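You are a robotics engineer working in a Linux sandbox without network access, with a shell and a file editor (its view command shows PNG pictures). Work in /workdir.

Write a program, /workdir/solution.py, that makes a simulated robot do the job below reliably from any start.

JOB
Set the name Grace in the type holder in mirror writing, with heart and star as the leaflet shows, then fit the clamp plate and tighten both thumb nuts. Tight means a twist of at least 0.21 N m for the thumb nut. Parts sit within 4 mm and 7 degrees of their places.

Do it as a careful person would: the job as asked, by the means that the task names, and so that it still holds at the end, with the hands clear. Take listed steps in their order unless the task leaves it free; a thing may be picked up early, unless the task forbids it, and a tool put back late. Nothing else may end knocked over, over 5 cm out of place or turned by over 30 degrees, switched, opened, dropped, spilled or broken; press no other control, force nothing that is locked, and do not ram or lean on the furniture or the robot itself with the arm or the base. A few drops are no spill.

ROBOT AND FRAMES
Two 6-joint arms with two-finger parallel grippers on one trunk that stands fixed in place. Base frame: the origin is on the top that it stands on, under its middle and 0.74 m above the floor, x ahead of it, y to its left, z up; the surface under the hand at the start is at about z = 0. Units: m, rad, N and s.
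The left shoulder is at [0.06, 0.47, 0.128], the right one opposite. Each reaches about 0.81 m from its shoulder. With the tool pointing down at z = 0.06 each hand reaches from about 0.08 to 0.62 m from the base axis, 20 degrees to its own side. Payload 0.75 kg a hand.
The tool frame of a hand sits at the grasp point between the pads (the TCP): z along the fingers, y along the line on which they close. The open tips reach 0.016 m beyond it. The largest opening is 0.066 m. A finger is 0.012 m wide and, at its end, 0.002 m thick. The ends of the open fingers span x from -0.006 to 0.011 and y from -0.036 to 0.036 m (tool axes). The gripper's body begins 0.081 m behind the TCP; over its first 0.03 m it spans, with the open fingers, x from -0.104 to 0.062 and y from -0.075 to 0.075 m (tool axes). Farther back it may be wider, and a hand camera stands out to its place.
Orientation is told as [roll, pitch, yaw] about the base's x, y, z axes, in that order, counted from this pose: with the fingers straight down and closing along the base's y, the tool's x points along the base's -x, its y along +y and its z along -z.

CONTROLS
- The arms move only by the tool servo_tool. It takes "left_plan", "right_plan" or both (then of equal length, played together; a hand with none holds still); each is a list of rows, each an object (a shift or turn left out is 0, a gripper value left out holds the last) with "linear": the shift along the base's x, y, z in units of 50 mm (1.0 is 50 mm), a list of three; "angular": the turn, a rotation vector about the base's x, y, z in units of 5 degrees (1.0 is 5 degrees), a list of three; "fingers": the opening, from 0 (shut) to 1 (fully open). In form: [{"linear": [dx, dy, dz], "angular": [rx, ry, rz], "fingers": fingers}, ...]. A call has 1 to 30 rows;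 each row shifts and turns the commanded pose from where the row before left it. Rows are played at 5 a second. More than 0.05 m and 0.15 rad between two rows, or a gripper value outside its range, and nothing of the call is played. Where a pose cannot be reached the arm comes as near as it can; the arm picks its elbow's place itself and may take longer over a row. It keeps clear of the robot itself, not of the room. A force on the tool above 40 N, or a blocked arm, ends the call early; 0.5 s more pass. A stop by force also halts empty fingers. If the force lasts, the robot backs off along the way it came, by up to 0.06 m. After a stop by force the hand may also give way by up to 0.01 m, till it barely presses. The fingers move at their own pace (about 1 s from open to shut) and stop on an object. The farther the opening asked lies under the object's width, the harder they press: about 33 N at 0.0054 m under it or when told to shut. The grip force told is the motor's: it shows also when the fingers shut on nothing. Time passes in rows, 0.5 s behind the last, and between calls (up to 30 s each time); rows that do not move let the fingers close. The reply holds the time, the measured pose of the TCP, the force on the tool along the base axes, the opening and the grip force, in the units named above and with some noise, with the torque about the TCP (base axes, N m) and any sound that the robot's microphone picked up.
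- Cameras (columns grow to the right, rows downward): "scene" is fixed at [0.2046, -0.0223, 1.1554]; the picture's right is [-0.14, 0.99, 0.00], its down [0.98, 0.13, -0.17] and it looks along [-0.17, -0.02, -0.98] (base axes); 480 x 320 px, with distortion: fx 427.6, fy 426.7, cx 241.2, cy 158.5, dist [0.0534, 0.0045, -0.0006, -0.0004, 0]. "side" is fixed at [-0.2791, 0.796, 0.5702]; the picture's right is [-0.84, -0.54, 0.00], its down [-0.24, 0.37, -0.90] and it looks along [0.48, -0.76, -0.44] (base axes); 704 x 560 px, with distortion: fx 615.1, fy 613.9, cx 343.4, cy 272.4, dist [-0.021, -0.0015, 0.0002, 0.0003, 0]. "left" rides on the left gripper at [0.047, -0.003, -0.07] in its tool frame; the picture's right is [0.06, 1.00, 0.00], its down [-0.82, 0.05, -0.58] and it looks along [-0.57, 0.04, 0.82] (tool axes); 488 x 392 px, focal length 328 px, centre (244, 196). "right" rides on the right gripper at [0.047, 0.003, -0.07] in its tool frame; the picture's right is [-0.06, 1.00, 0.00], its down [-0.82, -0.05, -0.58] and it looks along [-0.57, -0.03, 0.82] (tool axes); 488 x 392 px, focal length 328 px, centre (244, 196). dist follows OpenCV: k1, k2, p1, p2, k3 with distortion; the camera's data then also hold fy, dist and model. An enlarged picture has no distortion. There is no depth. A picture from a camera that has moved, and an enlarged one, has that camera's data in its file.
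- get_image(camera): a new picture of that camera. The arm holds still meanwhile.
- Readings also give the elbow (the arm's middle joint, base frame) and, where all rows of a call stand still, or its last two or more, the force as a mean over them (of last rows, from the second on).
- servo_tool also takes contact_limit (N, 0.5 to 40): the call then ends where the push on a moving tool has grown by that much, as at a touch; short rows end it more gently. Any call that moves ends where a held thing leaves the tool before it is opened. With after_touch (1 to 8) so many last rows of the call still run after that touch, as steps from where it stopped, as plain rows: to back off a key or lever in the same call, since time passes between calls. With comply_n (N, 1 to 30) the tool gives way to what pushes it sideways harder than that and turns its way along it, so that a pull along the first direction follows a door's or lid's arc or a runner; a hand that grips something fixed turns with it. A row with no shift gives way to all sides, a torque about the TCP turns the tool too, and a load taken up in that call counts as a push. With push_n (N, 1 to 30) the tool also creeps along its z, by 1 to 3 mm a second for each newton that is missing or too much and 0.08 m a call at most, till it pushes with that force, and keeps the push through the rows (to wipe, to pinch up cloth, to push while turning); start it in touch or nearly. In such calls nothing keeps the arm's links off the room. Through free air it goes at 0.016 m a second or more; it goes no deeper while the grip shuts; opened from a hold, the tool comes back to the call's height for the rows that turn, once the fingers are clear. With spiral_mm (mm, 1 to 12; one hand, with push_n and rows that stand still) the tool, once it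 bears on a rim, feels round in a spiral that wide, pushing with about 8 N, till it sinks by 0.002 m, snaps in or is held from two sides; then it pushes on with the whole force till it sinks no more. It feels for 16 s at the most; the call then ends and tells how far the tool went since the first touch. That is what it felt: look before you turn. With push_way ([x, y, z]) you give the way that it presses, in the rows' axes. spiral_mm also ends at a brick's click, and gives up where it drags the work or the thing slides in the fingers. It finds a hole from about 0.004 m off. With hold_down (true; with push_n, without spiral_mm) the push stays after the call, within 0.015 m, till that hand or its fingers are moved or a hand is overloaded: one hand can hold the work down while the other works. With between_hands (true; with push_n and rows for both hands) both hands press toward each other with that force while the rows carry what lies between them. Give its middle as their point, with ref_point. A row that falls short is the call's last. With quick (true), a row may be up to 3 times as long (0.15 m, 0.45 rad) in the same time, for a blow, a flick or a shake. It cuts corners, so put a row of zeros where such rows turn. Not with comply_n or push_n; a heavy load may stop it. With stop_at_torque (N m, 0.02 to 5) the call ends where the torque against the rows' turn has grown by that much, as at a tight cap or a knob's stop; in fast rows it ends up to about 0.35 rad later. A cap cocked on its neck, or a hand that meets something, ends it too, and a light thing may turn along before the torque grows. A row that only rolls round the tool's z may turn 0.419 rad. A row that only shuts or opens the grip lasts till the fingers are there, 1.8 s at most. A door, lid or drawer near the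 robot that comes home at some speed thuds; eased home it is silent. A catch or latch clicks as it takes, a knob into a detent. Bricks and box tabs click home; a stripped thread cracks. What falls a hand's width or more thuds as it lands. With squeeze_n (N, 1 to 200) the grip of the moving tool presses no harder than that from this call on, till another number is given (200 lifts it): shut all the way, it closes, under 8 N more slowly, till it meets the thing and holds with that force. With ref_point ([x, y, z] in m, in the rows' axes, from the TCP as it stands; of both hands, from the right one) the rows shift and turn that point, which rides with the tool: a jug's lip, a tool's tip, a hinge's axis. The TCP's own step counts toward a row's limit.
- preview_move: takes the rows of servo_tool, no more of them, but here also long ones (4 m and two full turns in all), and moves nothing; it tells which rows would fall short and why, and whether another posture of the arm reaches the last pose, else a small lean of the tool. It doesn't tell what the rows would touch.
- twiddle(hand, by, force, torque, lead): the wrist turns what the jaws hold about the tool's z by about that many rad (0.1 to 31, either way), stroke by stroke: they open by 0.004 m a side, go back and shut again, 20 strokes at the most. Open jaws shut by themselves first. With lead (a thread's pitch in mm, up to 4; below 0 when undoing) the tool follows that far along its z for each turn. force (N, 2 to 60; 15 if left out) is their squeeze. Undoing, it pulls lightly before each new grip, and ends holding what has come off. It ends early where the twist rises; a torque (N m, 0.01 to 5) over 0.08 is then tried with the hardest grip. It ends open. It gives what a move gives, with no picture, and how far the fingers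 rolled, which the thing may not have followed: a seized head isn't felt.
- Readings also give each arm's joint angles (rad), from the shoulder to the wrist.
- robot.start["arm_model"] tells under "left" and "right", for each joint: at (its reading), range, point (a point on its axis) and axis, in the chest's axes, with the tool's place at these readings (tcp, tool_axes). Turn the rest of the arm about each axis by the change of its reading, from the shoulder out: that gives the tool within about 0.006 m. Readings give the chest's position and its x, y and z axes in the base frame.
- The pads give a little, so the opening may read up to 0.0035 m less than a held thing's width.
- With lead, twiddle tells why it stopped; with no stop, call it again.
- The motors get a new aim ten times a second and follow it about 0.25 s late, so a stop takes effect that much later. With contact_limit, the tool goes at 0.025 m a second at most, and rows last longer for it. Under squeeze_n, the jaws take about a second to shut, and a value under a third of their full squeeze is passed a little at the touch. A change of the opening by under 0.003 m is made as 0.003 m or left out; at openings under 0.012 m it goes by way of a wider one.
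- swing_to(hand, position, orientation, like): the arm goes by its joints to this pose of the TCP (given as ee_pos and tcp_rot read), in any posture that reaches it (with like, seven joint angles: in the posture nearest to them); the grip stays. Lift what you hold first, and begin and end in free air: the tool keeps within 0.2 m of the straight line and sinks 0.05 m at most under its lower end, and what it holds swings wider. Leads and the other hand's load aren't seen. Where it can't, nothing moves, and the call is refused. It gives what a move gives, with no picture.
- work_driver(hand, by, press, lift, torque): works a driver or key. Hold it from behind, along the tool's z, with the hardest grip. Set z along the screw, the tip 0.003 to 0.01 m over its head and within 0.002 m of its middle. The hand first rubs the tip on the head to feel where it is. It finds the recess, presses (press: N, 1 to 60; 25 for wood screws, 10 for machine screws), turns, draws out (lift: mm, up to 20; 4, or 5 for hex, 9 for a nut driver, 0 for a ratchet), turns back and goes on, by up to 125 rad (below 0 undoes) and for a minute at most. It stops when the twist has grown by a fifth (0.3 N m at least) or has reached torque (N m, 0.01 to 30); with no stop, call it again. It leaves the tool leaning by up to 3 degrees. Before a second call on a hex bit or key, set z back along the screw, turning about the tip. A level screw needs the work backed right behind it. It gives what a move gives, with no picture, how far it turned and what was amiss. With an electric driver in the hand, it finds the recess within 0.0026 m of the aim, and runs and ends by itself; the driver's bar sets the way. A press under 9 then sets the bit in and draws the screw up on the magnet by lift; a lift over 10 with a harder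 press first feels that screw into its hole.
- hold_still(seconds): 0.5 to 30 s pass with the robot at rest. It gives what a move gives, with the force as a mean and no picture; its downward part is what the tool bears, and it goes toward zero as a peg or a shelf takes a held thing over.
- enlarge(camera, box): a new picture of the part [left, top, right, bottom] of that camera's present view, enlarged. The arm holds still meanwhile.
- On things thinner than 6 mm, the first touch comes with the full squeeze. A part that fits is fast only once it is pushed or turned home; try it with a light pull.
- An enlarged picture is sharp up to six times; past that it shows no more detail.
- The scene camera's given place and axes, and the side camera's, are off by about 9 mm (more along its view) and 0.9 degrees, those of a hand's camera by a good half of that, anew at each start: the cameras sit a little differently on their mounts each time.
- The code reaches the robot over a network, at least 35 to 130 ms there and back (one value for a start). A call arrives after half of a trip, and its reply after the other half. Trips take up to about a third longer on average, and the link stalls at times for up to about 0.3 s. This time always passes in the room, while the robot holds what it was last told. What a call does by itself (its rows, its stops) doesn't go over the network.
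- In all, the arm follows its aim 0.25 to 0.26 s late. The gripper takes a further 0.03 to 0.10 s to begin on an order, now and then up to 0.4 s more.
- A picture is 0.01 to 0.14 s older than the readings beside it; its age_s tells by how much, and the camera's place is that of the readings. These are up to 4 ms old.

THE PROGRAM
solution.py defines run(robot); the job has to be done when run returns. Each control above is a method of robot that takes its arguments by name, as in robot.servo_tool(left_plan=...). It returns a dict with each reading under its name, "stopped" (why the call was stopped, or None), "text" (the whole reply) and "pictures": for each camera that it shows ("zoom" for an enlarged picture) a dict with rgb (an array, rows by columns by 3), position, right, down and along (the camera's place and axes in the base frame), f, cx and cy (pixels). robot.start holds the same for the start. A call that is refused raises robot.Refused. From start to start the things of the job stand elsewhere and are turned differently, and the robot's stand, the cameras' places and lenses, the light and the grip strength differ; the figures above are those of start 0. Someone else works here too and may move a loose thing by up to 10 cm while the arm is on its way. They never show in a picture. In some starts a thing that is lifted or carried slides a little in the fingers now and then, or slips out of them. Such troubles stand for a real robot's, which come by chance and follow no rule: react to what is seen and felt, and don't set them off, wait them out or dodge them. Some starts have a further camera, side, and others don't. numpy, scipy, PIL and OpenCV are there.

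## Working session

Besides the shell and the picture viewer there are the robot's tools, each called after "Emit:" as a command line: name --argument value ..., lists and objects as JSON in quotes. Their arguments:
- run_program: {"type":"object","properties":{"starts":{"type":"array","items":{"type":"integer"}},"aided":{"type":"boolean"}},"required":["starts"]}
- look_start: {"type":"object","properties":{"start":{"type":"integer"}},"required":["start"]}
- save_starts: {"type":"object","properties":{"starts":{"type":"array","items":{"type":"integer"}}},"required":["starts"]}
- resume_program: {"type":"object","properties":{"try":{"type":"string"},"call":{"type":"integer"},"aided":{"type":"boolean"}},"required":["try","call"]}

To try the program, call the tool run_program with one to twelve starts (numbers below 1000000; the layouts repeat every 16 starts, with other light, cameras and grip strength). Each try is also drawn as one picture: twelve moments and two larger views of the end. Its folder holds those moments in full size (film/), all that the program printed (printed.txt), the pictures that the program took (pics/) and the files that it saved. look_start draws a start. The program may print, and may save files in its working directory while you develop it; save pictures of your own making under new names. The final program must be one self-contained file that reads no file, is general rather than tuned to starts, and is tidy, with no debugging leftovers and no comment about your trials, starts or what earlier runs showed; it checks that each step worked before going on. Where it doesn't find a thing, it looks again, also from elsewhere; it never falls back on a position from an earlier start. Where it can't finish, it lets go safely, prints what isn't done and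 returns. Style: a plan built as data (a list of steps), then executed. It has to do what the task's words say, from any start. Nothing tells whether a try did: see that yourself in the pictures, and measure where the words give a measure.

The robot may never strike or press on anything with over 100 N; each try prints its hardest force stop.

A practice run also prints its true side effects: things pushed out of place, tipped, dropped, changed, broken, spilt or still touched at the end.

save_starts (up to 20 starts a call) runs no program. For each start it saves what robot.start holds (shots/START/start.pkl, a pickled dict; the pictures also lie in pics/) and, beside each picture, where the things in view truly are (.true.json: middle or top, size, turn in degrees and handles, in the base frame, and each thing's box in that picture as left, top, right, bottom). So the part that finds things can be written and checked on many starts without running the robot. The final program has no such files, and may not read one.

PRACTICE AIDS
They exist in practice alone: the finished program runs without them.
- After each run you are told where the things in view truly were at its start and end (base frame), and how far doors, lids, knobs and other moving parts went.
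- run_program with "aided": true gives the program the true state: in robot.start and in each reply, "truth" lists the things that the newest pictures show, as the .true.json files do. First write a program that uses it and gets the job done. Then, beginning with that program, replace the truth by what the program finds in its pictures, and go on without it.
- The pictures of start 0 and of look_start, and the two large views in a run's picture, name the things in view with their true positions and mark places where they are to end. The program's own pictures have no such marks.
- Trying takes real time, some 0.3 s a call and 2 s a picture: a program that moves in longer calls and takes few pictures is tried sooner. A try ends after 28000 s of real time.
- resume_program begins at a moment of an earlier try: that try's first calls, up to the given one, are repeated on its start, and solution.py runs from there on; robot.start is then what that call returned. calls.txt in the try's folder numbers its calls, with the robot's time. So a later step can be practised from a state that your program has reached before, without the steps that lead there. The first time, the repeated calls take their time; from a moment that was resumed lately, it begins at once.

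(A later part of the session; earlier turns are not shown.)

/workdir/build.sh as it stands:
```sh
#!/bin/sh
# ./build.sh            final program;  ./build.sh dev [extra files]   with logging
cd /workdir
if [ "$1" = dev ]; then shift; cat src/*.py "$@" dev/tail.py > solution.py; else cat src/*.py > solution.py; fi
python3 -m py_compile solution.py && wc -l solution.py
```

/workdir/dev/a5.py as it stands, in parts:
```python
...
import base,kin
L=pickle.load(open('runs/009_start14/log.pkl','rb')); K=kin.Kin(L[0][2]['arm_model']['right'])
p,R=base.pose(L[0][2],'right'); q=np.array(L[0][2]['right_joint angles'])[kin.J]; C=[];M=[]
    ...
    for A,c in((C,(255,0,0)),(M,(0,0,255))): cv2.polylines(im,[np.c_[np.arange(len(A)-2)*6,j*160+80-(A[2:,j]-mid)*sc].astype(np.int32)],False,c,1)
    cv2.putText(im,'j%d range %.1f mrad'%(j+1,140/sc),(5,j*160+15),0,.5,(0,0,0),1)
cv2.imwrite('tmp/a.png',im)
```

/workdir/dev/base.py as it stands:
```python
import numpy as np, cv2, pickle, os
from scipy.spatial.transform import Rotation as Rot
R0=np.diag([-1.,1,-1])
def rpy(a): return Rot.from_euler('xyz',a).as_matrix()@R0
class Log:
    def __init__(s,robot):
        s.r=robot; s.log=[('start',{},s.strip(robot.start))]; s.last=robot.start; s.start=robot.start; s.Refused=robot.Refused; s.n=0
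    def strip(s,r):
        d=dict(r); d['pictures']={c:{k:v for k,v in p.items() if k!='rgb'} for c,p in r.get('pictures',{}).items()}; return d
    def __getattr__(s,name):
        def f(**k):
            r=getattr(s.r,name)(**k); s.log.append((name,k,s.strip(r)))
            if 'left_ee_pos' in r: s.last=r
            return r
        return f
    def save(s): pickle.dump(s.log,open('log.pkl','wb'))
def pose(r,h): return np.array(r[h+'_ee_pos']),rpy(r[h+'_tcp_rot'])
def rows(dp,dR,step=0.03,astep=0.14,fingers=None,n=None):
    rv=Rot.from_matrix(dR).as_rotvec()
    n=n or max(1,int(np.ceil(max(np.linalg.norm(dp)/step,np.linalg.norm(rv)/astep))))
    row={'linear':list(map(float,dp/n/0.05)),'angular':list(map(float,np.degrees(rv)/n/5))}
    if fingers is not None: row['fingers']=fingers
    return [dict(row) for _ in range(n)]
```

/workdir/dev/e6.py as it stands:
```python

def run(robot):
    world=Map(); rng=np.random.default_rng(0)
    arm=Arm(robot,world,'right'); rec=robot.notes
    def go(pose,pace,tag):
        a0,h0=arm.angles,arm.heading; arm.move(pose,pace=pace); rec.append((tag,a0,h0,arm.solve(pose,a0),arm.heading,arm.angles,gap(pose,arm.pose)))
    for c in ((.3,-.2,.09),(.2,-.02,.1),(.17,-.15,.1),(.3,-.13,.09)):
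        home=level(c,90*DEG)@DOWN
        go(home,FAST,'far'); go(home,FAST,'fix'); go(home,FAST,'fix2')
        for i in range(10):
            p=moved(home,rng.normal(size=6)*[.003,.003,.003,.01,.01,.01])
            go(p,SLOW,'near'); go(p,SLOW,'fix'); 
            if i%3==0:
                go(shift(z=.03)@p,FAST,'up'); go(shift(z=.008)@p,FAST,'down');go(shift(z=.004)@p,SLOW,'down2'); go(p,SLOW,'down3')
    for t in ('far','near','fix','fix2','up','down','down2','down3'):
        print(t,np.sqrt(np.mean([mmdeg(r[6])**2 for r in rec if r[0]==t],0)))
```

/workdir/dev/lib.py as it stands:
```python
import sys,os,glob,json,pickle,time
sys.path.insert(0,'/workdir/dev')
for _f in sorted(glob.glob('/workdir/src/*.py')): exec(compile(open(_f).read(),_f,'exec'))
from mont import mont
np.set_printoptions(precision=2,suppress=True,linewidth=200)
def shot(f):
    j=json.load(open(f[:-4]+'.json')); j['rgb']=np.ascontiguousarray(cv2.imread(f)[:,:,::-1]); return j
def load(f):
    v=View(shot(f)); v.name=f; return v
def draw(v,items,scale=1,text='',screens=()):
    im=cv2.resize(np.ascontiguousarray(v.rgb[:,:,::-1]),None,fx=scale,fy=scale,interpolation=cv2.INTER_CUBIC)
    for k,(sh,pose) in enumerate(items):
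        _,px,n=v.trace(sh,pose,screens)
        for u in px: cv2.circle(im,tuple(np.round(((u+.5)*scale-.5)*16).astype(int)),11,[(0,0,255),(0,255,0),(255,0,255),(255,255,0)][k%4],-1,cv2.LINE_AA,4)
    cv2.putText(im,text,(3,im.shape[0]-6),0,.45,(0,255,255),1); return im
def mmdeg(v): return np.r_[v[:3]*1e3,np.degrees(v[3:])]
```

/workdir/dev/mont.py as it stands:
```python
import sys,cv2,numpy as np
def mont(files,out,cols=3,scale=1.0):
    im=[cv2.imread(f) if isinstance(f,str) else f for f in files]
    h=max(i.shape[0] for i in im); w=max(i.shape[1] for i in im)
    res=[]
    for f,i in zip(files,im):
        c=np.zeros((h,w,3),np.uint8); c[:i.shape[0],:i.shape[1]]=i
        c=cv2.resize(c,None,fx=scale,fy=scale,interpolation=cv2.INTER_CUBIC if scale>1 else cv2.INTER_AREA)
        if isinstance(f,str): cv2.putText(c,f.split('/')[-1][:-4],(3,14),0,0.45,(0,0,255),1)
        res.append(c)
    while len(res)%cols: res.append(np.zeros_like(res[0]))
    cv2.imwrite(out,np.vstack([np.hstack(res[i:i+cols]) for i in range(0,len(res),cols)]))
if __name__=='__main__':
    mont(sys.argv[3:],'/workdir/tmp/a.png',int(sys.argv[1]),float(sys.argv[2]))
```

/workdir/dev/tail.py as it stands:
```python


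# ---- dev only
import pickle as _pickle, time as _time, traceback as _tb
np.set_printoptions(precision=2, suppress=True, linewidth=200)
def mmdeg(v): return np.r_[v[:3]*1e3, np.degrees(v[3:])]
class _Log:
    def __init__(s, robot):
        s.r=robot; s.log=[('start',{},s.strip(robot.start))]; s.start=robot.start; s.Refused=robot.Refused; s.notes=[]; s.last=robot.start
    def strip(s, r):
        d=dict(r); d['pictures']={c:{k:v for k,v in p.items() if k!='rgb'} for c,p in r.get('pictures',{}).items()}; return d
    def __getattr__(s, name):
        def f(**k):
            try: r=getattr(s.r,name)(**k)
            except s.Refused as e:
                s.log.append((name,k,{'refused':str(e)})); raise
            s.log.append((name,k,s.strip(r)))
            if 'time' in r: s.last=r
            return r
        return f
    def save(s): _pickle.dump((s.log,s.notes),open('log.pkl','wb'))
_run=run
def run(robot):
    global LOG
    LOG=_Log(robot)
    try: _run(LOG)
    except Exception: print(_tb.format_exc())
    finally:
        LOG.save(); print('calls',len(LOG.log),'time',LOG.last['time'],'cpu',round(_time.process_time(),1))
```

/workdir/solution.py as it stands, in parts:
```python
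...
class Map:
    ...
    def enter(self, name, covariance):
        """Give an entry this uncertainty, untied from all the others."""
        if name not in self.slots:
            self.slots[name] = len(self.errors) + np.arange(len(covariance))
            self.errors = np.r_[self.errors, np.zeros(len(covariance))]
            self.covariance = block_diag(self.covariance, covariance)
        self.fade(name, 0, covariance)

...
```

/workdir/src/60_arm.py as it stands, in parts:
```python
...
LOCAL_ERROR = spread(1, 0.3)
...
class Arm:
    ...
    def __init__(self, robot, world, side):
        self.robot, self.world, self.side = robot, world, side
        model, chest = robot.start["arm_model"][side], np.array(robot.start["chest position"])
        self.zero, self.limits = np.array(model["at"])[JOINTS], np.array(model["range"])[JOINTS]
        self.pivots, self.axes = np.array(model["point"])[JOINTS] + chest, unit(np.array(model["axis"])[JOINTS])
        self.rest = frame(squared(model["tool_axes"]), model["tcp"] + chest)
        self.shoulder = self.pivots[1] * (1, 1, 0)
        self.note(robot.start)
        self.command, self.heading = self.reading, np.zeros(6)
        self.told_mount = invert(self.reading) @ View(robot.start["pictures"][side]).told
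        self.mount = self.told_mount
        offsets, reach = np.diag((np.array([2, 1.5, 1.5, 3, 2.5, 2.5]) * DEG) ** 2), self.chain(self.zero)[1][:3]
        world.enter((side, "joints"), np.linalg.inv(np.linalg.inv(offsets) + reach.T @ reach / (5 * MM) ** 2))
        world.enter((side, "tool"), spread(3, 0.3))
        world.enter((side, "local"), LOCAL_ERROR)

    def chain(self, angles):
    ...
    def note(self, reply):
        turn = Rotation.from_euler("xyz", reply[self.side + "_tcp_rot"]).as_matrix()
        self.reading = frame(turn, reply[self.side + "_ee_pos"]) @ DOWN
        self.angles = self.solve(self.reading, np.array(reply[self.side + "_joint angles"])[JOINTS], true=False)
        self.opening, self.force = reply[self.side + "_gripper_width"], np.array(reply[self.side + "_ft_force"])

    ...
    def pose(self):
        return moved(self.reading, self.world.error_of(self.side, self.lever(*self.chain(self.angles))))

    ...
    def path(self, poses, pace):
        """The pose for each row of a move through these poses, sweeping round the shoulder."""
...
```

Emit:
run_program --starts '[14,3]'

```text
start 14: the program ran to its end; ended at 0 s after 0 calls; force stops 0; side effects: none; picture: runs/010_start14/film.png
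truly, at the start (base frame, m): star type middle [0.179, 0.005, 0.017], turned -88.0 degrees; letter e type middle [0.226, 0.118, 0.017], turned -91.0 degrees; letter c type middle [0.283, 0.01, 0.017], turned -88.0 degrees; letter a type middle [0.278, 0.12, 0.017], turned -91.0 degrees; letter r type middle [0.174, 0.115, 0.017], turned -91.0 degrees; letter g type middle [0.228, 0.063, 0.017], turned -85.0 degrees; heart type middle [0.176, 0.06, 0.017], turned -85.0 degrees; clamp plate middle [0.427, -0.072, 0.003], turned 95.0 degrees; thumb nut middle [0.122, -0.114, 0.008], turned -29.0 degrees; thumb nut middle [0.132, -0.359, 0.008], turned 171.0 degrees; type holder middle [0.3, -0.263, 0.024], turned -90.0 degrees; letter b type middle [0.28, 0.065, 0.017], turned -85.0 degrees; type case middle [0.228, 0.063, 0.004], turned -88.0 degrees; letter k type middle [0.231, 0.008, 0.017], turned -88.0 degrees; plate rest middle [0.41, -0.37, 0.007], turned -90.0 degrees; leaflet middle [0.627, -0.191, 0.133], turned -86.0 degrees
truly, at the end (base frame, m): star type middle [0.179, 0.005, 0.017], turned -88.0 degrees; letter e type middle [0.226, 0.118, 0.017], turned -91.0 degrees; letter c type middle [0.283, 0.01, 0.017], turned -88.0 degrees; letter a type middle [0.278, 0.12, 0.017], turned -91.0 degrees; letter r type middle [0.174, 0.115, 0.017], turned -91.0 degrees; letter g type middle [0.228, 0.063, 0.017], turned -85.0 degrees; heart type middle [0.176, 0.06, 0.017], turned -85.0 degrees; clamp plate middle [0.427, -0.072, 0.003], turned 95.0 degrees; thumb nut middle [0.122, -0.114, 0.008], turned -29.0 degrees; thumb nut middle [0.132, -0.359, 0.008], turned 171.0 degrees; type holder middle [0.3, -0.263, 0.024], turned -90.0 degrees; letter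 b type middle [0.28, 0.065, 0.017], turned -85.0 degrees; type case middle [0.228, 0.063, 0.004], turned -88.0 degrees; letter k type middle [0.231, 0.008, 0.017], turned -88.0 degrees; plate rest middle [0.41, -0.37, 0.007], turned -90.0 degrees; leaflet middle [0.627, -0.191, 0.133], turned -86.0 degrees
Traceback (most recent call last):
  File "solution.py", line 682, in run
    try: _run(LOG)
         ~~~~^^^^^
  File "solution.py", line 644, in run
    arm=Arm(robot,world,'right'); rec=robot.notes
  File "solution.py", line 527, in __init__
    self.note(robot.start)
    ~~~~~~~~~^^^^^^^^^^^^^
  File "solution.py", line 564, in note
    self.angles = self.solve(self.reading, np.array(reply[self.side + "_joint angles"])[JOINTS], true=False)
                  ~~~~~~~~~~^^^^^^^^^^^^^^^^^^^^^^^^^^^^^^^^^^^^^^^^^^^^^^^^^^^^^^^^^^^^^^^^^^^^^^^^^^^^^^^^
  File "solution.py", line 554, in solve
    miss = gap(moved(reading, true * self.world.error_of(self.side, self.lever(reading, jacobian))), pose)
                                     ~~~~~~~~~~~~~~~~~~~^^^^^^^^^^^^^^^^^^^^^^^^^^^^^^^^^^^^^^^^^^
  File "solution.py", line 471, in error_of
    return sum(matrix @ self.errors[self.slots[sensor, part]] for part, matrix in lever.items())
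  File "solution.py", line 471, in <genexpr>
    return sum(matrix @ self.errors[self.slots[sensor, part]] for part, matrix in lever.items())
                                    ~~~~~~~~~~^^^^^^^^^^^^^^
KeyError: ('right', 'joints')

calls 1 time 0.0 cpu 0.5

start 3: the program ran to its end; ended at 0 s after 0 calls; force stops 0; side effects: none; picture: runs/010_start3/film.png
truly, at the start (base frame, m): star type middle [0.178, 0.11, 0.017], turned -118.0 degrees; letter e type middle [0.275, 0.184, 0.017], turned -121.0 degrees; letter c type middle [0.27, 0.062, 0.017], turned -118.0 degrees; letter a type middle [0.321, 0.159, 0.017], turned -121.0 degrees; letter r type middle [0.229, 0.208, 0.017], turned -121.0 degrees; letter g type middle [0.25, 0.135, 0.017], turned -115.0 degrees; heart type middle [0.204, 0.159, 0.017], turned -115.0 degrees; clamp plate middle [0.339, -0.271, 0.017], turned -101.0 degrees; thumb nut middle [0.131, -0.365, 0.008], turned 163.0 degrees; thumb nut middle [0.423, -0.184, 0.008], turned 30.0 degrees; letter b type middle [0.296, 0.111, 0.017], turned -115.0 degrees; type case middle [0.25, 0.135, 0.004], turned -118.0 degrees; letter k type middle [0.224, 0.086, 0.017], turned -118.0 degrees; type holder middle [0.25, -0.213, 0.024], turned -90.0 degrees; plate rest middle [0.339, -0.271, 0.007], turned -101.0 degrees; leaflet middle [0.569, -0.225, 0.133], turned -90.0 degrees
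truly, at the end (base frame, m): star type middle [0.178, 0.11, 0.017], turned -118.0 degrees; letter e type middle [0.275, 0.184, 0.017], turned -121.0 degrees; letter c type middle [0.27, 0.062, 0.017], turned -118.0 degrees; letter a type middle [0.321, 0.159, 0.017], turned -121.0 degrees; letter r type middle [0.229, 0.208, 0.017], turned -121.0 degrees; letter g type middle [0.25, 0.135, 0.017], turned -115.0 degrees; heart type middle [0.204, 0.159, 0.017], turned -115.0 degrees; clamp plate middle [0.339, -0.271, 0.017], turned -101.0 degrees; thumb nut middle [0.131, -0.365, 0.008], turned 163.0 degrees; thumb nut middle [0.423, -0.184, 0.008], turned 30.0 degrees; letter b type middle [0.296, 0.111, 0.017], turned -115.0 degrees; type case middle [0.25, 0.135, 0.004], turned -118.0 degrees; letter k type middle [0.224, 0.086, 0.017], turned -118.0 degrees; type holder middle [0.25, -0.213, 0.024], turned -90.0 degrees; plate rest middle [0.339, -0.271, 0.007], turned -101.0 degrees; leaflet middle [0.569, -0.225, 0.133], turned -90.0 degrees
Traceback (most recent call last):
  File "solution.py", line 682, in run
    try: _run(LOG)
         ~~~~^^^^^
  File "solution.py", line 644, in run
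    arm=Arm(robot,world,'right'); rec=robot.notes
  File "solution.py", line 527, in __init__
    self.note(robot.start)
    ~~~~~~~~~^^^^^^^^^^^^^
  File "solution.py", line 564, in note
    self.angles = self.solve(self.reading, np.array(reply[self.side + "_joint angles"])[JOINTS], true=False)
                  ~~~~~~~~~~^^^^^^^^^^^^^^^^^^^^^^^^^^^^^^^^^^^^^^^^^^^^^^^^^^^^^^^^^^^^^^^^^^^^^^^^^^^^^^^^
  File "solution.py", line 554, in solve
    miss = gap(moved(reading, true * self.world.error_of(self.side, self.lever(reading, jacobian))), pose)
                                     ~~~~~~~~~~~~~~~~~~~^^^^^^^^^^^^^^^^^^^^^^^^^^^^^^^^^^^^^^^^^^
  File "solution.py", line 471, in error_of
    return sum(matrix @ self.errors[self.slots[sensor, part]] for part, matrix in lever.items())
  File "solution.py", line 471, in <genexpr>
    return sum(matrix @ self.errors[self.slots[sensor, part]] for part, matrix in lever.items())
                                    ~~~~~~~~~~^^^^^^^^^^^^^^
KeyError: ('right', 'joints')

calls 1 time 0.0 cpu 0.5
```

```bash
cd /workdir && python3 - <<'EOF'
s=open('src/60_arm.py').read()
a=s.index("        self.note(robot.start)\n"); b=s.index("        offsets, reach = ")
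blk=s[a:b]; s=s[:a]+s[b:]
s=s.replace('''        world.enter((side, "local"), LOCAL_ERROR)
''','''        world.enter((side, "local"), LOCAL_ERROR)
'''+blk,1)
open('src/60_arm.py','w').write(s)
EOF
cat > dev/fake.py <<'EOF'
# kinematic smoke test: python3 dev/fake.py START
import sys,pickle,numpy as np,os,copy
sys.path.insert(0,'/workdir/dev')
import base,kin
from scipy.spatial.transform import Rotation as Rot
class Fake:
    class Refused(Exception): pass
    def __init__(s,n):
        s.start=pickle.load(open(f'/workdir/shots/{n}/start.pkl','rb')); s.r={k:v for k,v in s.start.items() if k!='pictures'}; s.r.update(stopped=None,text='',pictures={})
        s.K={h:kin.Kin(s.start['arm_model'][h]) for h in('left','right')}; s.P={h:base.pose(s.start,h) for h in s.K}; s.P0=dict(s.P)
    def servo_tool(s,**k):
        for h in s.K:
            p,R=s.P[h]; q=np.array(s.r[h+'_joint angles'])
            rows=k.get(h+'_plan',[]); assert len(rows)<=30
            for row in rows:
                d,a=np.array(row.get('linear',[0,0,0]))*.05,np.radians(row.get('angular',[0,0,0]))*5
                assert np.linalg.norm(d)<=.05 and np.linalg.norm(a)<=.15
                p=p+d;R=Rot.from_rotvec(a).as_matrix()@R; q[kin.J]=s.K[h].ik(p,R,q[kin.J])
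                if 'fingers' in row: s.r[h+'_gripper_width']=row['fingers']*.066
            s.r['time']+=.2*len(rows); s.P[h]=p,R; s.r[h+'_ee_pos']=list(p); s.r[h+'_tcp_rot']=list(Rot.from_matrix(R@base.R0).as_euler('xyz')); s.r[h+'_joint angles']=list(q)
        return dict(s.r)
    def hold_still(s,**k): return dict(s.r)
    twiddle=preview_move=hold_still
    def get_image(s,camera):
        p=dict(s.start['pictures'][camera])
        if camera in s.K:
            (a,A),(b,B)=s.P0[camera],s.P[camera]; D=B@A.T; p['position']=list(b+D@(p['position']-a))
            for k in('right','down','along'): p[k]=list(D@p[k])
        return {'pictures':{camera:p}}
    def enlarge(s,camera,box): return {'pictures':{'zoom':s.get_image(camera)['pictures'][camera]}}
if __name__=='__main__':
    os.chdir('/tmp'); g={}; exec(compile(open('/workdir/solution.py').read(),'solution.py','exec'),g); g['run'](Fake(int(sys.argv[1])))
EOF
./build.sh dev dev/e6.py && python3 dev/fake.py 14
```

```text
685 solution.py
far [1.75 1.62 3.73 0.47 0.41 0.32]
near [ 2.04  2.29 11.64  1.44  0.87  0.36]
fix [ 1.96  2.12 11.76  1.44  0.89  0.36]
fix2 [ 2.37  1.79 10.13  1.21  0.92  0.39]
up [ 1.96  2.04 12.6   1.46  0.82  0.4 ]
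down [ 1.94  1.71 13.96  1.62  0.86  0.41]
down2 [ 2.05  1.41 11.28  1.46  0.8   0.44]
down3 [ 2.01  1.2  11.33  1.46  0.81  0.44]
calls 157 time 74.99999999999996 cpu 1.6
```

Emit:
run_program --starts '[14,3]'

```text
start 14: the program ran to its end; ended at 137 s after 156 calls; force stops 0; side effects: none; picture: runs/011_start14/film.png
truly, at the start (base frame, m): star type middle [0.179, 0.005, 0.017], turned -88.0 degrees; letter e type middle [0.226, 0.118, 0.017], turned -91.0 degrees; letter c type middle [0.283, 0.01, 0.017], turned -88.0 degrees; letter a type middle [0.278, 0.12, 0.017], turned -91.0 degrees; letter r type middle [0.174, 0.115, 0.017], turned -91.0 degrees; letter g type middle [0.228, 0.063, 0.017], turned -85.0 degrees; heart type middle [0.176, 0.06, 0.017], turned -85.0 degrees; clamp plate middle [0.427, -0.072, 0.003], turned 95.0 degrees; thumb nut middle [0.122, -0.114, 0.008], turned -29.0 degrees; thumb nut middle [0.132, -0.359, 0.008], turned 171.0 degrees; type holder middle [0.3, -0.263, 0.024], turned -90.0 degrees; letter b type middle [0.28, 0.065, 0.017], turned -85.0 degrees; type case middle [0.228, 0.063, 0.004], turned -88.0 degrees; letter k type middle [0.231, 0.008, 0.017], turned -88.0 degrees; plate rest middle [0.41, -0.37, 0.007], turned -90.0 degrees; leaflet middle [0.627, -0.191, 0.133], turned -86.0 degrees
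truly, at the end (base frame, m): star type middle [0.179, 0.005, 0.017], turned -88.0 degrees; letter e type middle [0.226, 0.118, 0.017], turned -91.0 degrees; letter c type middle [0.283, 0.01, 0.017], turned -88.0 degrees; letter a type middle [0.278, 0.12, 0.017], turned -91.0 degrees; letter r type middle [0.174, 0.115, 0.017], turned -91.0 degrees; letter g type middle [0.228, 0.063, 0.017], turned -85.0 degrees; heart type middle [0.176, 0.06, 0.017], turned -85.0 degrees; clamp plate middle [0.427, -0.072, 0.003], turned 95.0 degrees; thumb nut middle [0.122, -0.114, 0.008], turned -29.0 degrees; thumb nut middle [0.132, -0.359, 0.008], turned 171.0 degrees; type holder middle [0.3, -0.263, 0.024], turned -90.0 degrees; letter k type middle [0.231, 0.008, 0.017], turned -88.0 degrees; letter b type middle [0.28, 0.065, 0.017], turned -85.0 degrees; type case middle [0.228, 0.063, 0.004], turned -88.0 degrees; plate rest middle [0.41, -0.37, 0.007], turned -90.0 degrees; leaflet middle [0.627, -0.191, 0.133], turned -86.0 degrees
far [2.54 1.78 3.25 0.39 0.88 0.17]
near [0.85 1.15 2.15 0.32 0.21 0.21]
fix [0.85 1.05 1.15 0.31 0.21 0.21]
fix2 [0.37 0.74 0.92 0.1  0.33 0.05]
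up [1.04 1.03 2.75 0.31 0.23 0.18]
down [1.06 1.07 4.51 0.54 0.38 0.17]
down2 [0.89 0.52 1.12 0.21 0.19 0.15]
down3 [0.51 0.69 0.98 0.26 0.19 0.17]
calls 157 time 137.3 cpu 1.5

start 3: the program ran to its end; ended at 148 s after 156 calls; force stops 0; side effects: none; picture: runs/011_start3/film.png
truly, at the start (base frame, m): star type middle [0.178, 0.11, 0.017], turned -118.0 degrees; letter e type middle [0.275, 0.184, 0.017], turned -121.0 degrees; letter c type middle [0.27, 0.062, 0.017], turned -118.0 degrees; letter a type middle [0.321, 0.159, 0.017], turned -121.0 degrees; letter r type middle [0.229, 0.208, 0.017], turned -121.0 degrees; letter g type middle [0.25, 0.135, 0.017], turned -115.0 degrees; heart type middle [0.204, 0.159, 0.017], turned -115.0 degrees; clamp plate middle [0.339, -0.271, 0.017], turned -101.0 degrees; thumb nut middle [0.131, -0.365, 0.008], turned 163.0 degrees; thumb nut middle [0.423, -0.184, 0.008], turned 30.0 degrees; letter b type middle [0.296, 0.111, 0.017], turned -115.0 degrees; type case middle [0.25, 0.135, 0.004], turned -118.0 degrees; letter k type middle [0.224, 0.086, 0.017], turned -118.0 degrees; type holder middle [0.25, -0.213, 0.024], turned -90.0 degrees; plate rest middle [0.339, -0.271, 0.007], turned -101.0 degrees; leaflet middle [0.569, -0.225, 0.133], turned -90.0 degrees
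truly, at the end (base frame, m): star type middle [0.178, 0.11, 0.017], turned -118.0 degrees; letter e type middle [0.275, 0.184, 0.017], turned -121.0 degrees; letter c type middle [0.27, 0.062, 0.017], turned -118.0 degrees; letter a type middle [0.321, 0.159, 0.017], turned -121.0 degrees; letter r type middle [0.229, 0.208, 0.017], turned -121.0 degrees; letter g type middle [0.25, 0.135, 0.017], turned -115.0 degrees; heart type middle [0.204, 0.159, 0.017], turned -115.0 degrees; clamp plate middle [0.339, -0.271, 0.017], turned -101.0 degrees; thumb nut middle [0.131, -0.365, 0.008], turned 163.0 degrees; thumb nut middle [0.423, -0.184, 0.008], turned 30.0 degrees; type holder middle [0.25, -0.213, 0.024], turned -90.0 degrees; plate rest middle [0.339, -0.271, 0.007], turned -101.0 degrees; letter k type middle [0.224, 0.086, 0.017], turned -118.0 degrees; letter b type middle [0.296, 0.111, 0.017], turned -115.0 degrees; type case middle [0.25, 0.135, 0.004], turned -118.0 degrees; leaflet middle [0.569, -0.225, 0.133], turned -90.0 degrees
far [1.52 2.11 3.48 0.4  0.86 0.25]
near [0.96 0.82 2.25 0.29 0.18 0.21]
fix [0.81 0.85 1.21 0.21 0.17 0.19]
fix2 [0.9  1.08 0.83 0.25 0.25 0.24]
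up [1.   0.94 1.98 0.23 0.19 0.16]
down [0.76 0.64 3.36 0.46 0.29 0.18]
down2 [1.01 0.6  1.76 0.27 0.22 0.15]
down3 [0.86 0.67 0.8  0.18 0.16 0.09]
calls 157 time 147.8 cpu 1.4
```

```bash
cd /workdir && cat > dev/a6.py <<'EOF'
from lib import *
im=np.full((2*420,3*560,3),255,np.uint8)
for d,mk in zip(sys.argv[1:],(cv2.MARKER_CROSS,cv2.MARKER_DIAMOND)):
    L,R=pickle.load(open(d+'/log.pkl','rb'))
    for tag,a0,h0,t,h1,a1,e in R:
        for j in range(6):
            want=(t-a0)[j]*1e3*h1[j]; err=(a1-t)[j]*1e3*h1[j]; x0,y0=j%3*560+60,j//3*420+210
            x=x0+np.sign(want)*np.log1p(abs(want))*90
            cv2.drawMarker(im,(int(x),int(y0-np.clip(err,-13,13)*15)),(0,0,255) if h0[j]!=h1[j] else (255,0,0),mk,7)
for j in range(6):
    x0,y0=j%3*560+60,j//3*420+210
    for e in range(-10,11,5): cv2.line(im,(x0,y0-e*15),(x0+480,y0-e*15),(0,0,0) if e==0 else (200,200,200)); cv2.putText(im,str(e),(x0-55,y0-e*15),0,.4,0)
    for w in(0,1,3,10,30,100): x=int(x0+np.log1p(w)*90); cv2.line(im,(x,y0-190),(x,y0+190),(200,200,200)); cv2.putText(im,str(w),(x,y0+200),0,.4,0)
    cv2.putText(im,'j%d'%(j+1),(x0,y0-190),0,.6,0)
cv2.imwrite('tmp/a.png',im)
EOF
python3 dev/a6.py runs/011_start14 runs/011_start3
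```

```text
(no output)
```

View /workdir/tmp/a.png

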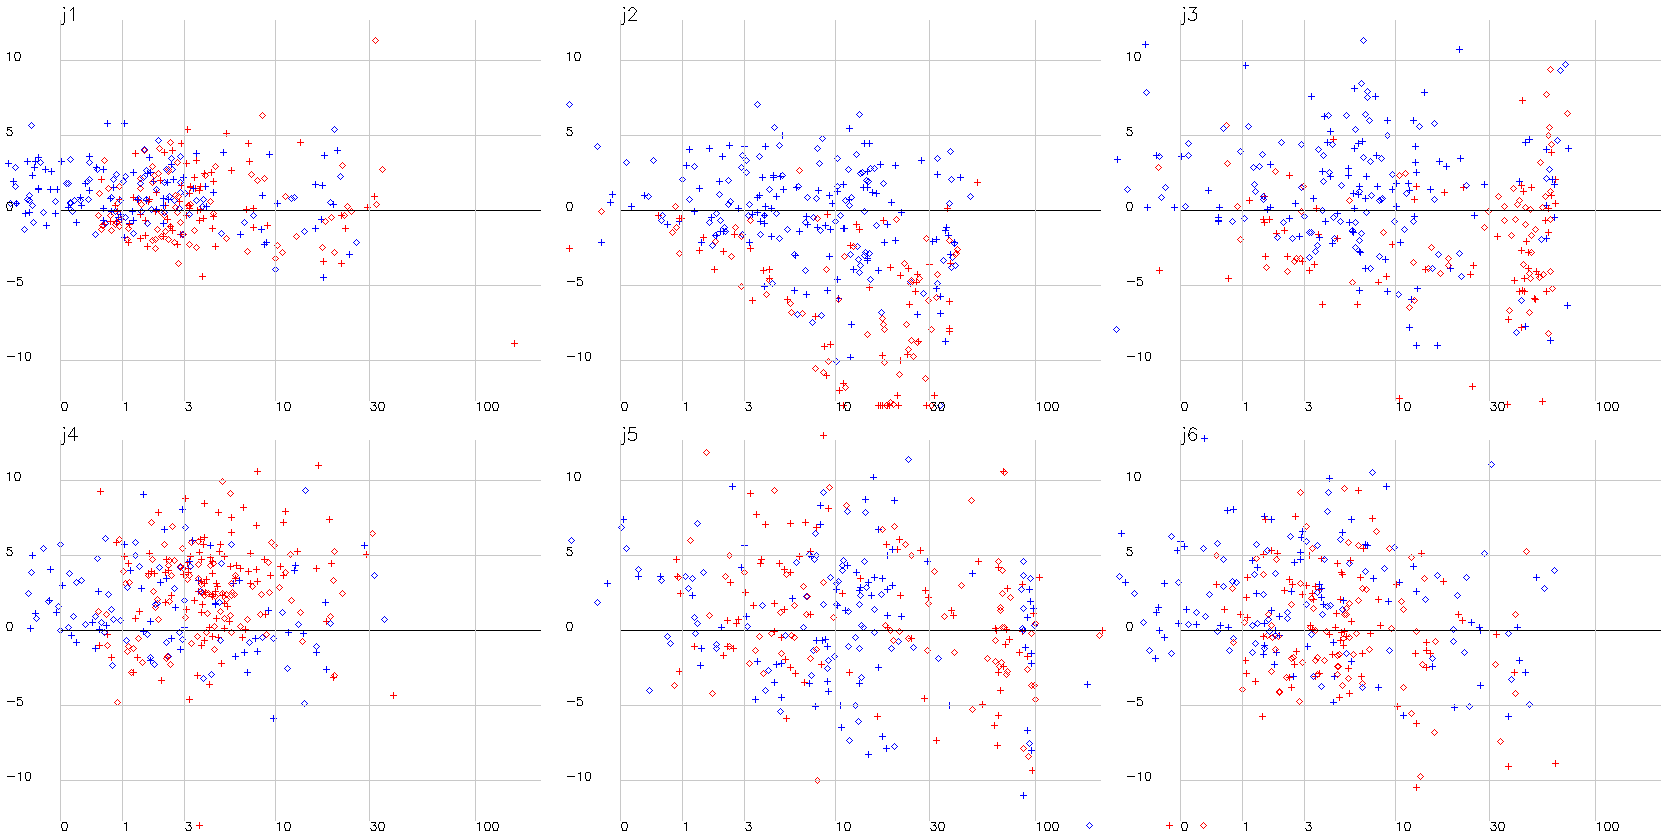

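```bash
cd /workdir && cat > dev/a7.py <<'EOF'
from lib import *
import base,kin
def series(d,h='right'):
    L=pickle.load(open(d+'/log.pkl','rb')); L=L[0] if isinstance(L,tuple) else L; K=kin.Kin(L[0][2]['arm_model'][h])
    p,R=base.pose(L[0][2],h); qc=np.array(L[0][2][h+'_joint angles'])[kin.J]; out=[]
    for n,k,r in L[1:]:
        if 'time' not in r: continue
        rows=[]
        for row in k.get(h+'_plan',[]):
            p=p+np.array(row['linear'])*.05; R=Rotation.from_rotvec(np.radians(row['angular'])*5).as_matrix()@R; qc=K.ik(p,R,qc); rows.append(qc)
        q=np.array(r[h+'_joint angles'])[kin.J]; out.append((r['time'],np.array(rows),qc,K.ik(*base.pose(r,h),q),q))
    return out
if __name__=='__main__':
    S=series(sys.argv[1]); a,b=int(sys.argv[2]),int(sys.argv[3]); S=S[a:b]
    C=np.array([s[2] for s in S])*1e3;M=np.array([s[3] for s in S])*1e3; print(np.std([s[3]-s[4] for s in S],0)*1e3)
    im=np.full((6*200,1500,3),255,np.uint8); dx=1450/len(S)
    for j in range(6):
        off=np.median(M[:,j]-C[:,j]); A0=np.r_[C[:,j]+off,M[:,j]]; sc=180/np.ptp(A0); mid=(A0.max()+A0.min())/2
        for A,c in((C[:,j]+off,(255,0,0)),(M[:,j],(0,0,255))):
            P=np.c_[np.arange(len(A))*dx+10,j*200+100-(A-mid)*sc].astype(np.int32); cv2.polylines(im,[P],False,c,1)
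            for u in P: cv2.circle(im,tuple(map(int,u)),2,c,-1)
        cv2.putText(im,'j%d range %.1f mrad'%(j+1,180/sc),(5,j*200+15),0,.5,(0,0,0),1)
    cv2.imwrite('tmp/a.png',im)
EOF
python3 dev/a7.py runs/011_start3 1 39
```

```text
[0.67 0.82 0.87 0.83 0.91 0.98]
```

View /workdir/tmp/a.png

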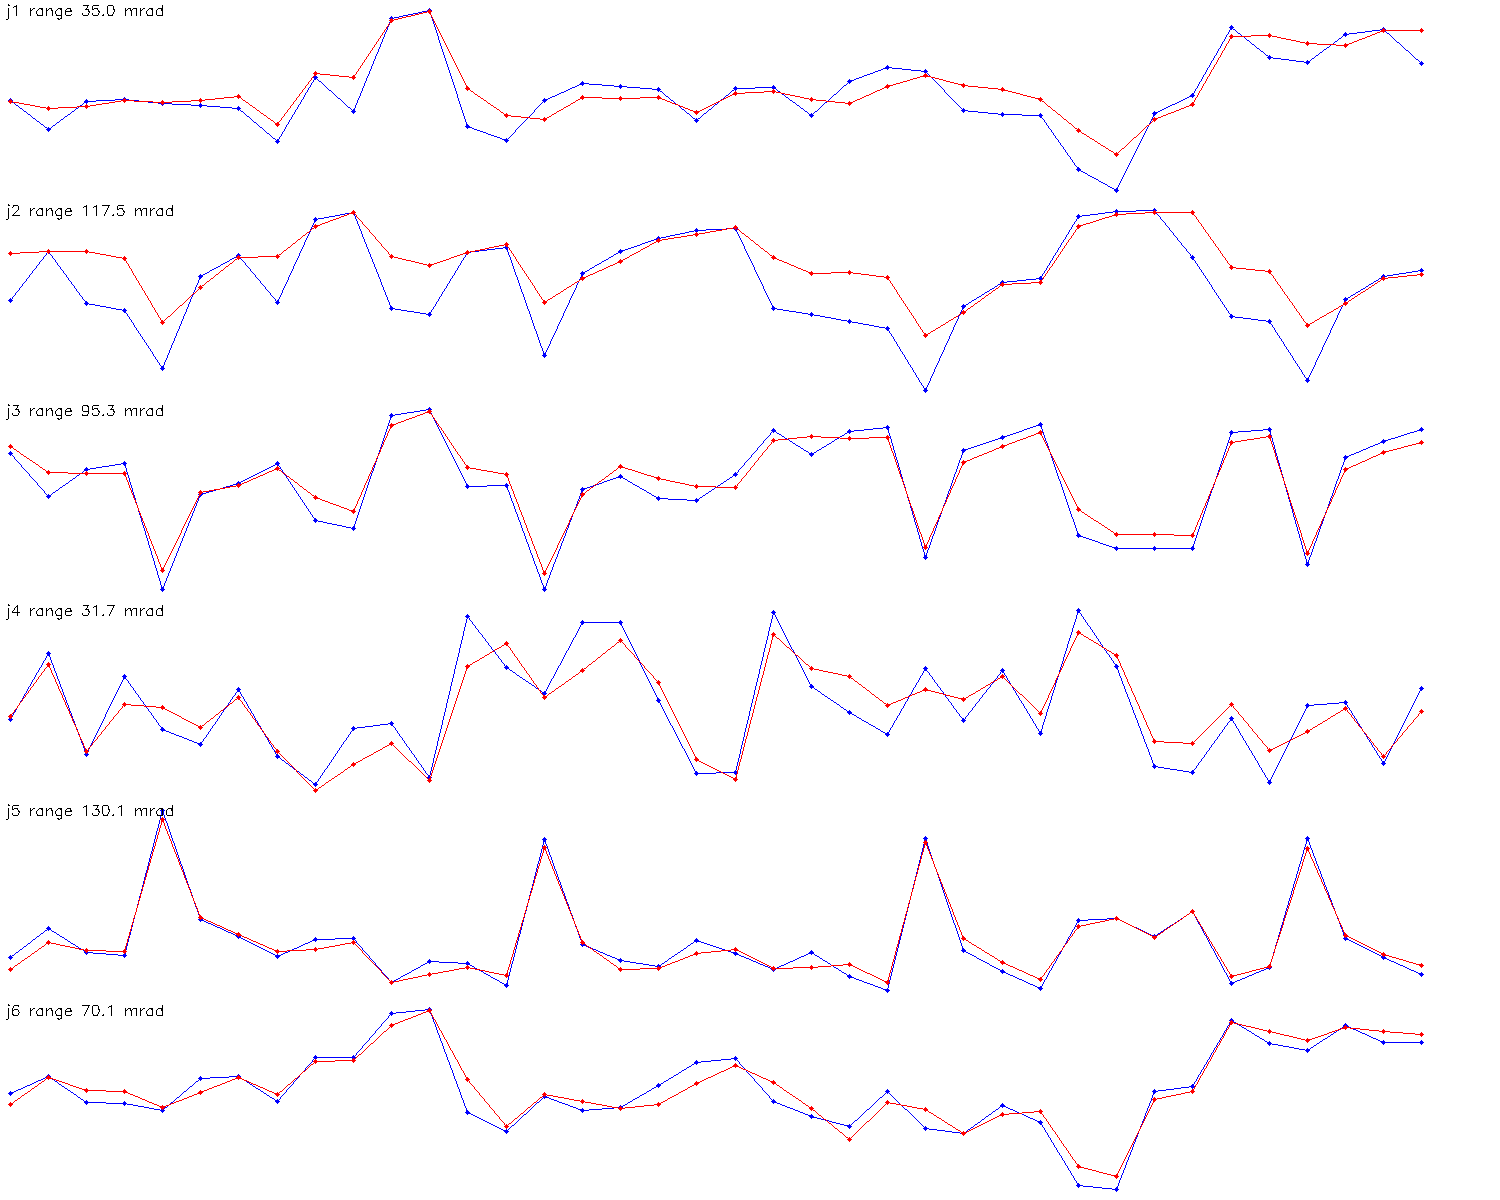

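```bash
cd /workdir && cat > dev/a8.py <<'EOF'
from a7 import *
from scipy.optimize import least_squares
def sim(S,j,x,dt=.02):
    w,tau,delay,tc,b=x[:5]; pred=[]
    for i in range(1,len(S)):
        t0,_,c0,q,_=S[i-1]; t1,rows,c1,m,_=S[i]; n=len(rows)
        ts=np.arange(0,t1-t0,dt); start=t1-t0-.5-.2*n
        u=np.interp(ts-delay,start+.2*np.arange(n+1),np.r_[c0[j],rows[:,j]])*1e3+b+x[5]*(c1[j]*1e3-MID[j]); q=q[j]*1e3
        for uu in u:
            e=uu-q; q+=dt*((e-max(-w,min(w,e)))/max(tau,dt)+e/tc)
        pred.append(m[j]*1e3-q)
    return np.array(pred)
for d,a,b in(('runs/011_start3',1,39),('runs/011_start3',41,78),('runs/011_start14',1,39),('runs/011_start14',80,117),('runs/009_start14',2,190)):
    S=series(d)[a:b]; MID=np.mean([s[2] for s in S],0)*1e3; print(d,a,b)
    for j in range(6):
        b0=np.mean([s[3][j]-s[2][j] for s in S])*1e3; x0=np.array([[3,17,6,3,3,3][j],.1,.15,20,b0,0])
        s=least_squares(lambda x:np.r_[sim(S,j,x),(x-x0)/[20,.3,.05,100,100,.05]],x0,bounds=([0,.02,0,.5,-200,-1],[40,2,.5,200,200,1]),max_nfev=15,diff_step=1e-3); r=s.fun[:-6]
        print('  j',j+1,s.x,'rms',r.std().round(2),'ac',np.corrcoef(r[1:],r[:-1])[0,1].round(2))
EOF
time python3 dev/a8.py
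```

```text
runs/011_start3 1 39
  j 1 [  4.7    0.03   0.13   2.43 -10.88   0.01] rms 1.29 ac 0.13
  j 2 [15.95  0.21  0.17 42.34  2.65 -0.01] rms 1.79 ac 0.01
  j 3 [ 6.38  0.1   0.15  2.6  -2.41 -0.02] rms 2.61 ac 0.29
  j 4 [ 2.31  0.33  0.14  1.63 21.11  0.01] rms 2.23 ac 0.34
  j 5 [ 4.77  0.09  0.14  1.9  24.4  -0.01] rms 3.39 ac 0.18
  j 6 [  2.02   0.34   0.13   2.86 -20.93   0.02] rms 2.67 ac 0.13
runs/011_start3 41 78
  j 1 [ 2.33  0.23  0.15 16.31 -5.38  0.01] rms 1.49 ac 0.07
  j 2 [20.49  0.27  0.09 36.11  7.95  0.02] rms 2.1 ac 0.24
  j 3 [7.89 0.02 0.11 2.05 6.68 0.02] rms 3.3 ac 0.36
  j 4 [ 1.72  0.29  0.14 17.23 18.4   0.  ] rms 1.84 ac -0.22
  j 5 [3.51 0.1  0.12 1.78 8.74 0.01] rms 3.37 ac 0.47
  j 6 [ 8.15  0.03  0.09  0.86 -9.72  0.06] rms 2.74 ac 0.01
runs/011_start14 1 39
  j 1 [ 2.72  0.27  0.16  3.   -9.36  0.11] rms 1.84 ac 0.43
  j 2 [16.63  0.26  0.12 12.12  5.89  0.03] rms 1.57 ac 0.12
  j 3 [ 7.37  0.13  0.15 33.91 -1.7   0.02] rms 1.86 ac -0.27
  j 4 [ 1.77  0.28  0.17  2.12 20.16  0.01] rms 2.32 ac -0.19
  j 5 [ 5.28  0.14  0.14  0.55 15.99  0.01] rms 2.22 ac -0.18
  j 6 [  1.3    0.25   0.12  35.36 -18.78   0.04] rms 2.69 ac 0.23
runs/011_start14 80 117
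  j 1 [ 3.13  0.1   0.15  1.1  -8.51 -0.02] rms 2.12 ac 0.2
  j 2 [15.71  0.18  0.12 12.06  1.8  -0.01] rms 2.04 ac 0.34
  j 3 [ 7.41  0.04  0.14  4.74  2.98 -0.02] rms 2.71 ac 0.2
  j 4 [ 2.99  0.23  0.14 36.14 18.59  0.12] rms 2.26 ac -0.02
  j 5 [ 3.56  0.1   0.14  0.83  8.79 -0.04] rms 3.34 ac 0.15
  j 6 [  2.28   0.3    0.1    4.61 -17.46   0.09] rms 2.47 ac 0.0
runs/009_start14 2 190
  j 1 [  2.99   0.12   0.15   6.74 -10.56   0.  ] rms 0.53 ac -0.01
  j 2 [17.    0.1   0.15 26.07  3.68 -0.  ] rms 0.57 ac -0.14
  j 3 [ 7.06  0.54  0.15 11.05 -0.87  0.04] rms 0.77 ac -0.08
  j 4 [ 3.    0.1   0.15  1.02 20.01  0.  ] rms 0.61 ac -0.0
  j 5 [ 3.71  0.39  0.15 38.66 15.56 -0.  ] rms 0.98 ac -0.16
  j 6 [  4.35   0.07   0.15   6.94 -17.91  -0.01] rms 0.96 ac -0.12
real	0m7.721s
user	0m7.774s
sys	0m0.073s
```

```bash
cd /workdir && cat > dev/a9.py <<'EOF'
from a7 import *
P=np.array([[3,.15,.14,10],[17,.2,.14,25],[7,.12,.14,15],[2.3,.25,.14,10],[4,.12,.14,10],[2,.25,.14,10]])
def sim(S,dt=.02):
    w,tau,delay,tc=P.T; out=[]
    b=np.mean([s[3]-s[2] for s in S],0)*1e3
    for it in range(4):
      out=[]
      for i in range(1,len(S)):
        t0,_,c0,q,_=S[i-1]; t1,rows,c1,m,_=S[i]; n=len(rows)
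        ts=np.arange(0,t1-t0,dt); start=t1-t0-.5-.2*n
        U=np.array([np.interp(ts-.14,start+.2*np.arange(n+1),np.r_[c0[j],rows[:,j]]) for j in range(6)]).T*1e3+b; q=q*1e3
        for u in U:
            e=u-q; q=q+dt*((e-np.clip(e,-w,w))/tau+e/tc)
        out.append(m*1e3-q)
      b=b+np.mean(out,0)
    return np.array(out)
A=[]
for d in('runs/011_start3','runs/011_start14'):
    S0=series(d); K=kin.Kin(pickle.load(open(d+'/log.pkl','rb'))[0][0][2]['arm_model']['right'])
    for a in(1,40,79,118):
        S=S0[a:a+38]; r=sim(S)
        for i in range(1,len(S)):
            Jm=K.fk(S[i][3],True)[2]; A.append(np.r_[r[i-1],Jm@r[i-1],Jm@(S[i][2]-S[i-1][2])*1e3,len(S[i][1]),S[i][0]-S[i-1][0]-.2*len(S[i][1])])
A=np.array(A); print(np.corrcoef(A[:,:6].T)); print(A[:,:12].std(0)); print(np.corrcoef(A[:,6:12].T))
n=np.linalg.norm(A[:,12:15],axis=1)
for lo,hi in((0,2),(2,4),(4,8),(8,14),(14,20),(20,30),(30,60)):
    k=(n>=lo)&(n<hi); print(lo,hi,k.sum(),A[k,6:12].std(0))
print(np.linalg.lstsq(A[:,12:18],A[:,6:12],rcond=None)[0].T); print(np.percentile(A[:,-1],[0,10,50,90,100]))
print([np.corrcoef(A[1:,k],A[:-1,k])[0,1].round(2) for k in range(6,12)],[np.corrcoef(A[3:,k],A[:-3,k])[0,1].round(2) for k in range(6,12)])
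EOF
time python3 dev/a9.py
```

```text
[[ 1.    0.06 -0.16 -0.46  0.07  0.56]
 [ 0.06  1.   -0.58 -0.04  0.34 -0.01]
 [-0.16 -0.58  1.    0.12 -0.75 -0.11]
 [-0.46 -0.04  0.12  1.   -0.06 -0.44]
 [ 0.07  0.34 -0.75 -0.06  1.    0.03]
 [ 0.56 -0.01 -0.11 -0.44  0.03  1.  ]]
[1.73 2.69 3.15 2.21 3.44 2.91 0.58 0.61 0.96 2.86 2.27 2.39]
[[ 1.   -0.11  0.05  0.05 -0.27 -0.13]
 [-0.11  1.    0.13  0.24 -0.19  0.03]
 [ 0.05  0.13  1.    0.47 -0.31 -0.06]
 [ 0.05  0.24  0.47  1.   -0.27 -0.12]
 [-0.27 -0.19 -0.31 -0.27  1.   -0.06]
 [-0.13  0.03 -0.06 -0.12 -0.06  1.  ]]
0 2 7 [0.38 0.44 0.52 1.74 1.79 1.97]
2 4 52 [0.5  0.58 0.7  2.45 2.26 2.42]
4 8 81 [0.57 0.54 0.95 3.03 2.47 2.35]
8 14 68 [0.6  0.62 0.74 2.57 2.11 2.5 ]
14 20 18 [0.52 0.64 1.15 3.17 1.92 2.36]
20 30 9 [0.4  0.7  1.76 4.28 2.66 1.71]
30 60 61 [0.64 0.64 1.15 2.7  2.21 2.27]
[[ 0.01 -0.01  0.01 -0.01 -0.01  0.  ]
 [-0.02  0.   -0.    0.01  0.   -0.  ]
 [-0.03  0.03  0.   -0.   -0.01 -0.  ]
 [-0.07  0.05  0.01 -0.01 -0.01 -0.04]
 [ 0.08 -0.01 -0.02  0.02  0.02 -0.  ]
 [-0.01 -0.07 -0.03  0.02  0.    0.03]]
[0.5 0.5 0.6 0.7 0.8]
[np.float64(0.09), np.float64(0.34), np.float64(0.27), np.float64(0.03), np.float64(0.01), np.float64(0.07)] [np.float64(0.1), np.float64(0.03), np.float64(-0.09), np.float64(-0.12), np.float64(-0.01), np.float64(0.08)]
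real	0m1.674s
user	0m1.793s
sys	0m0.044s
```

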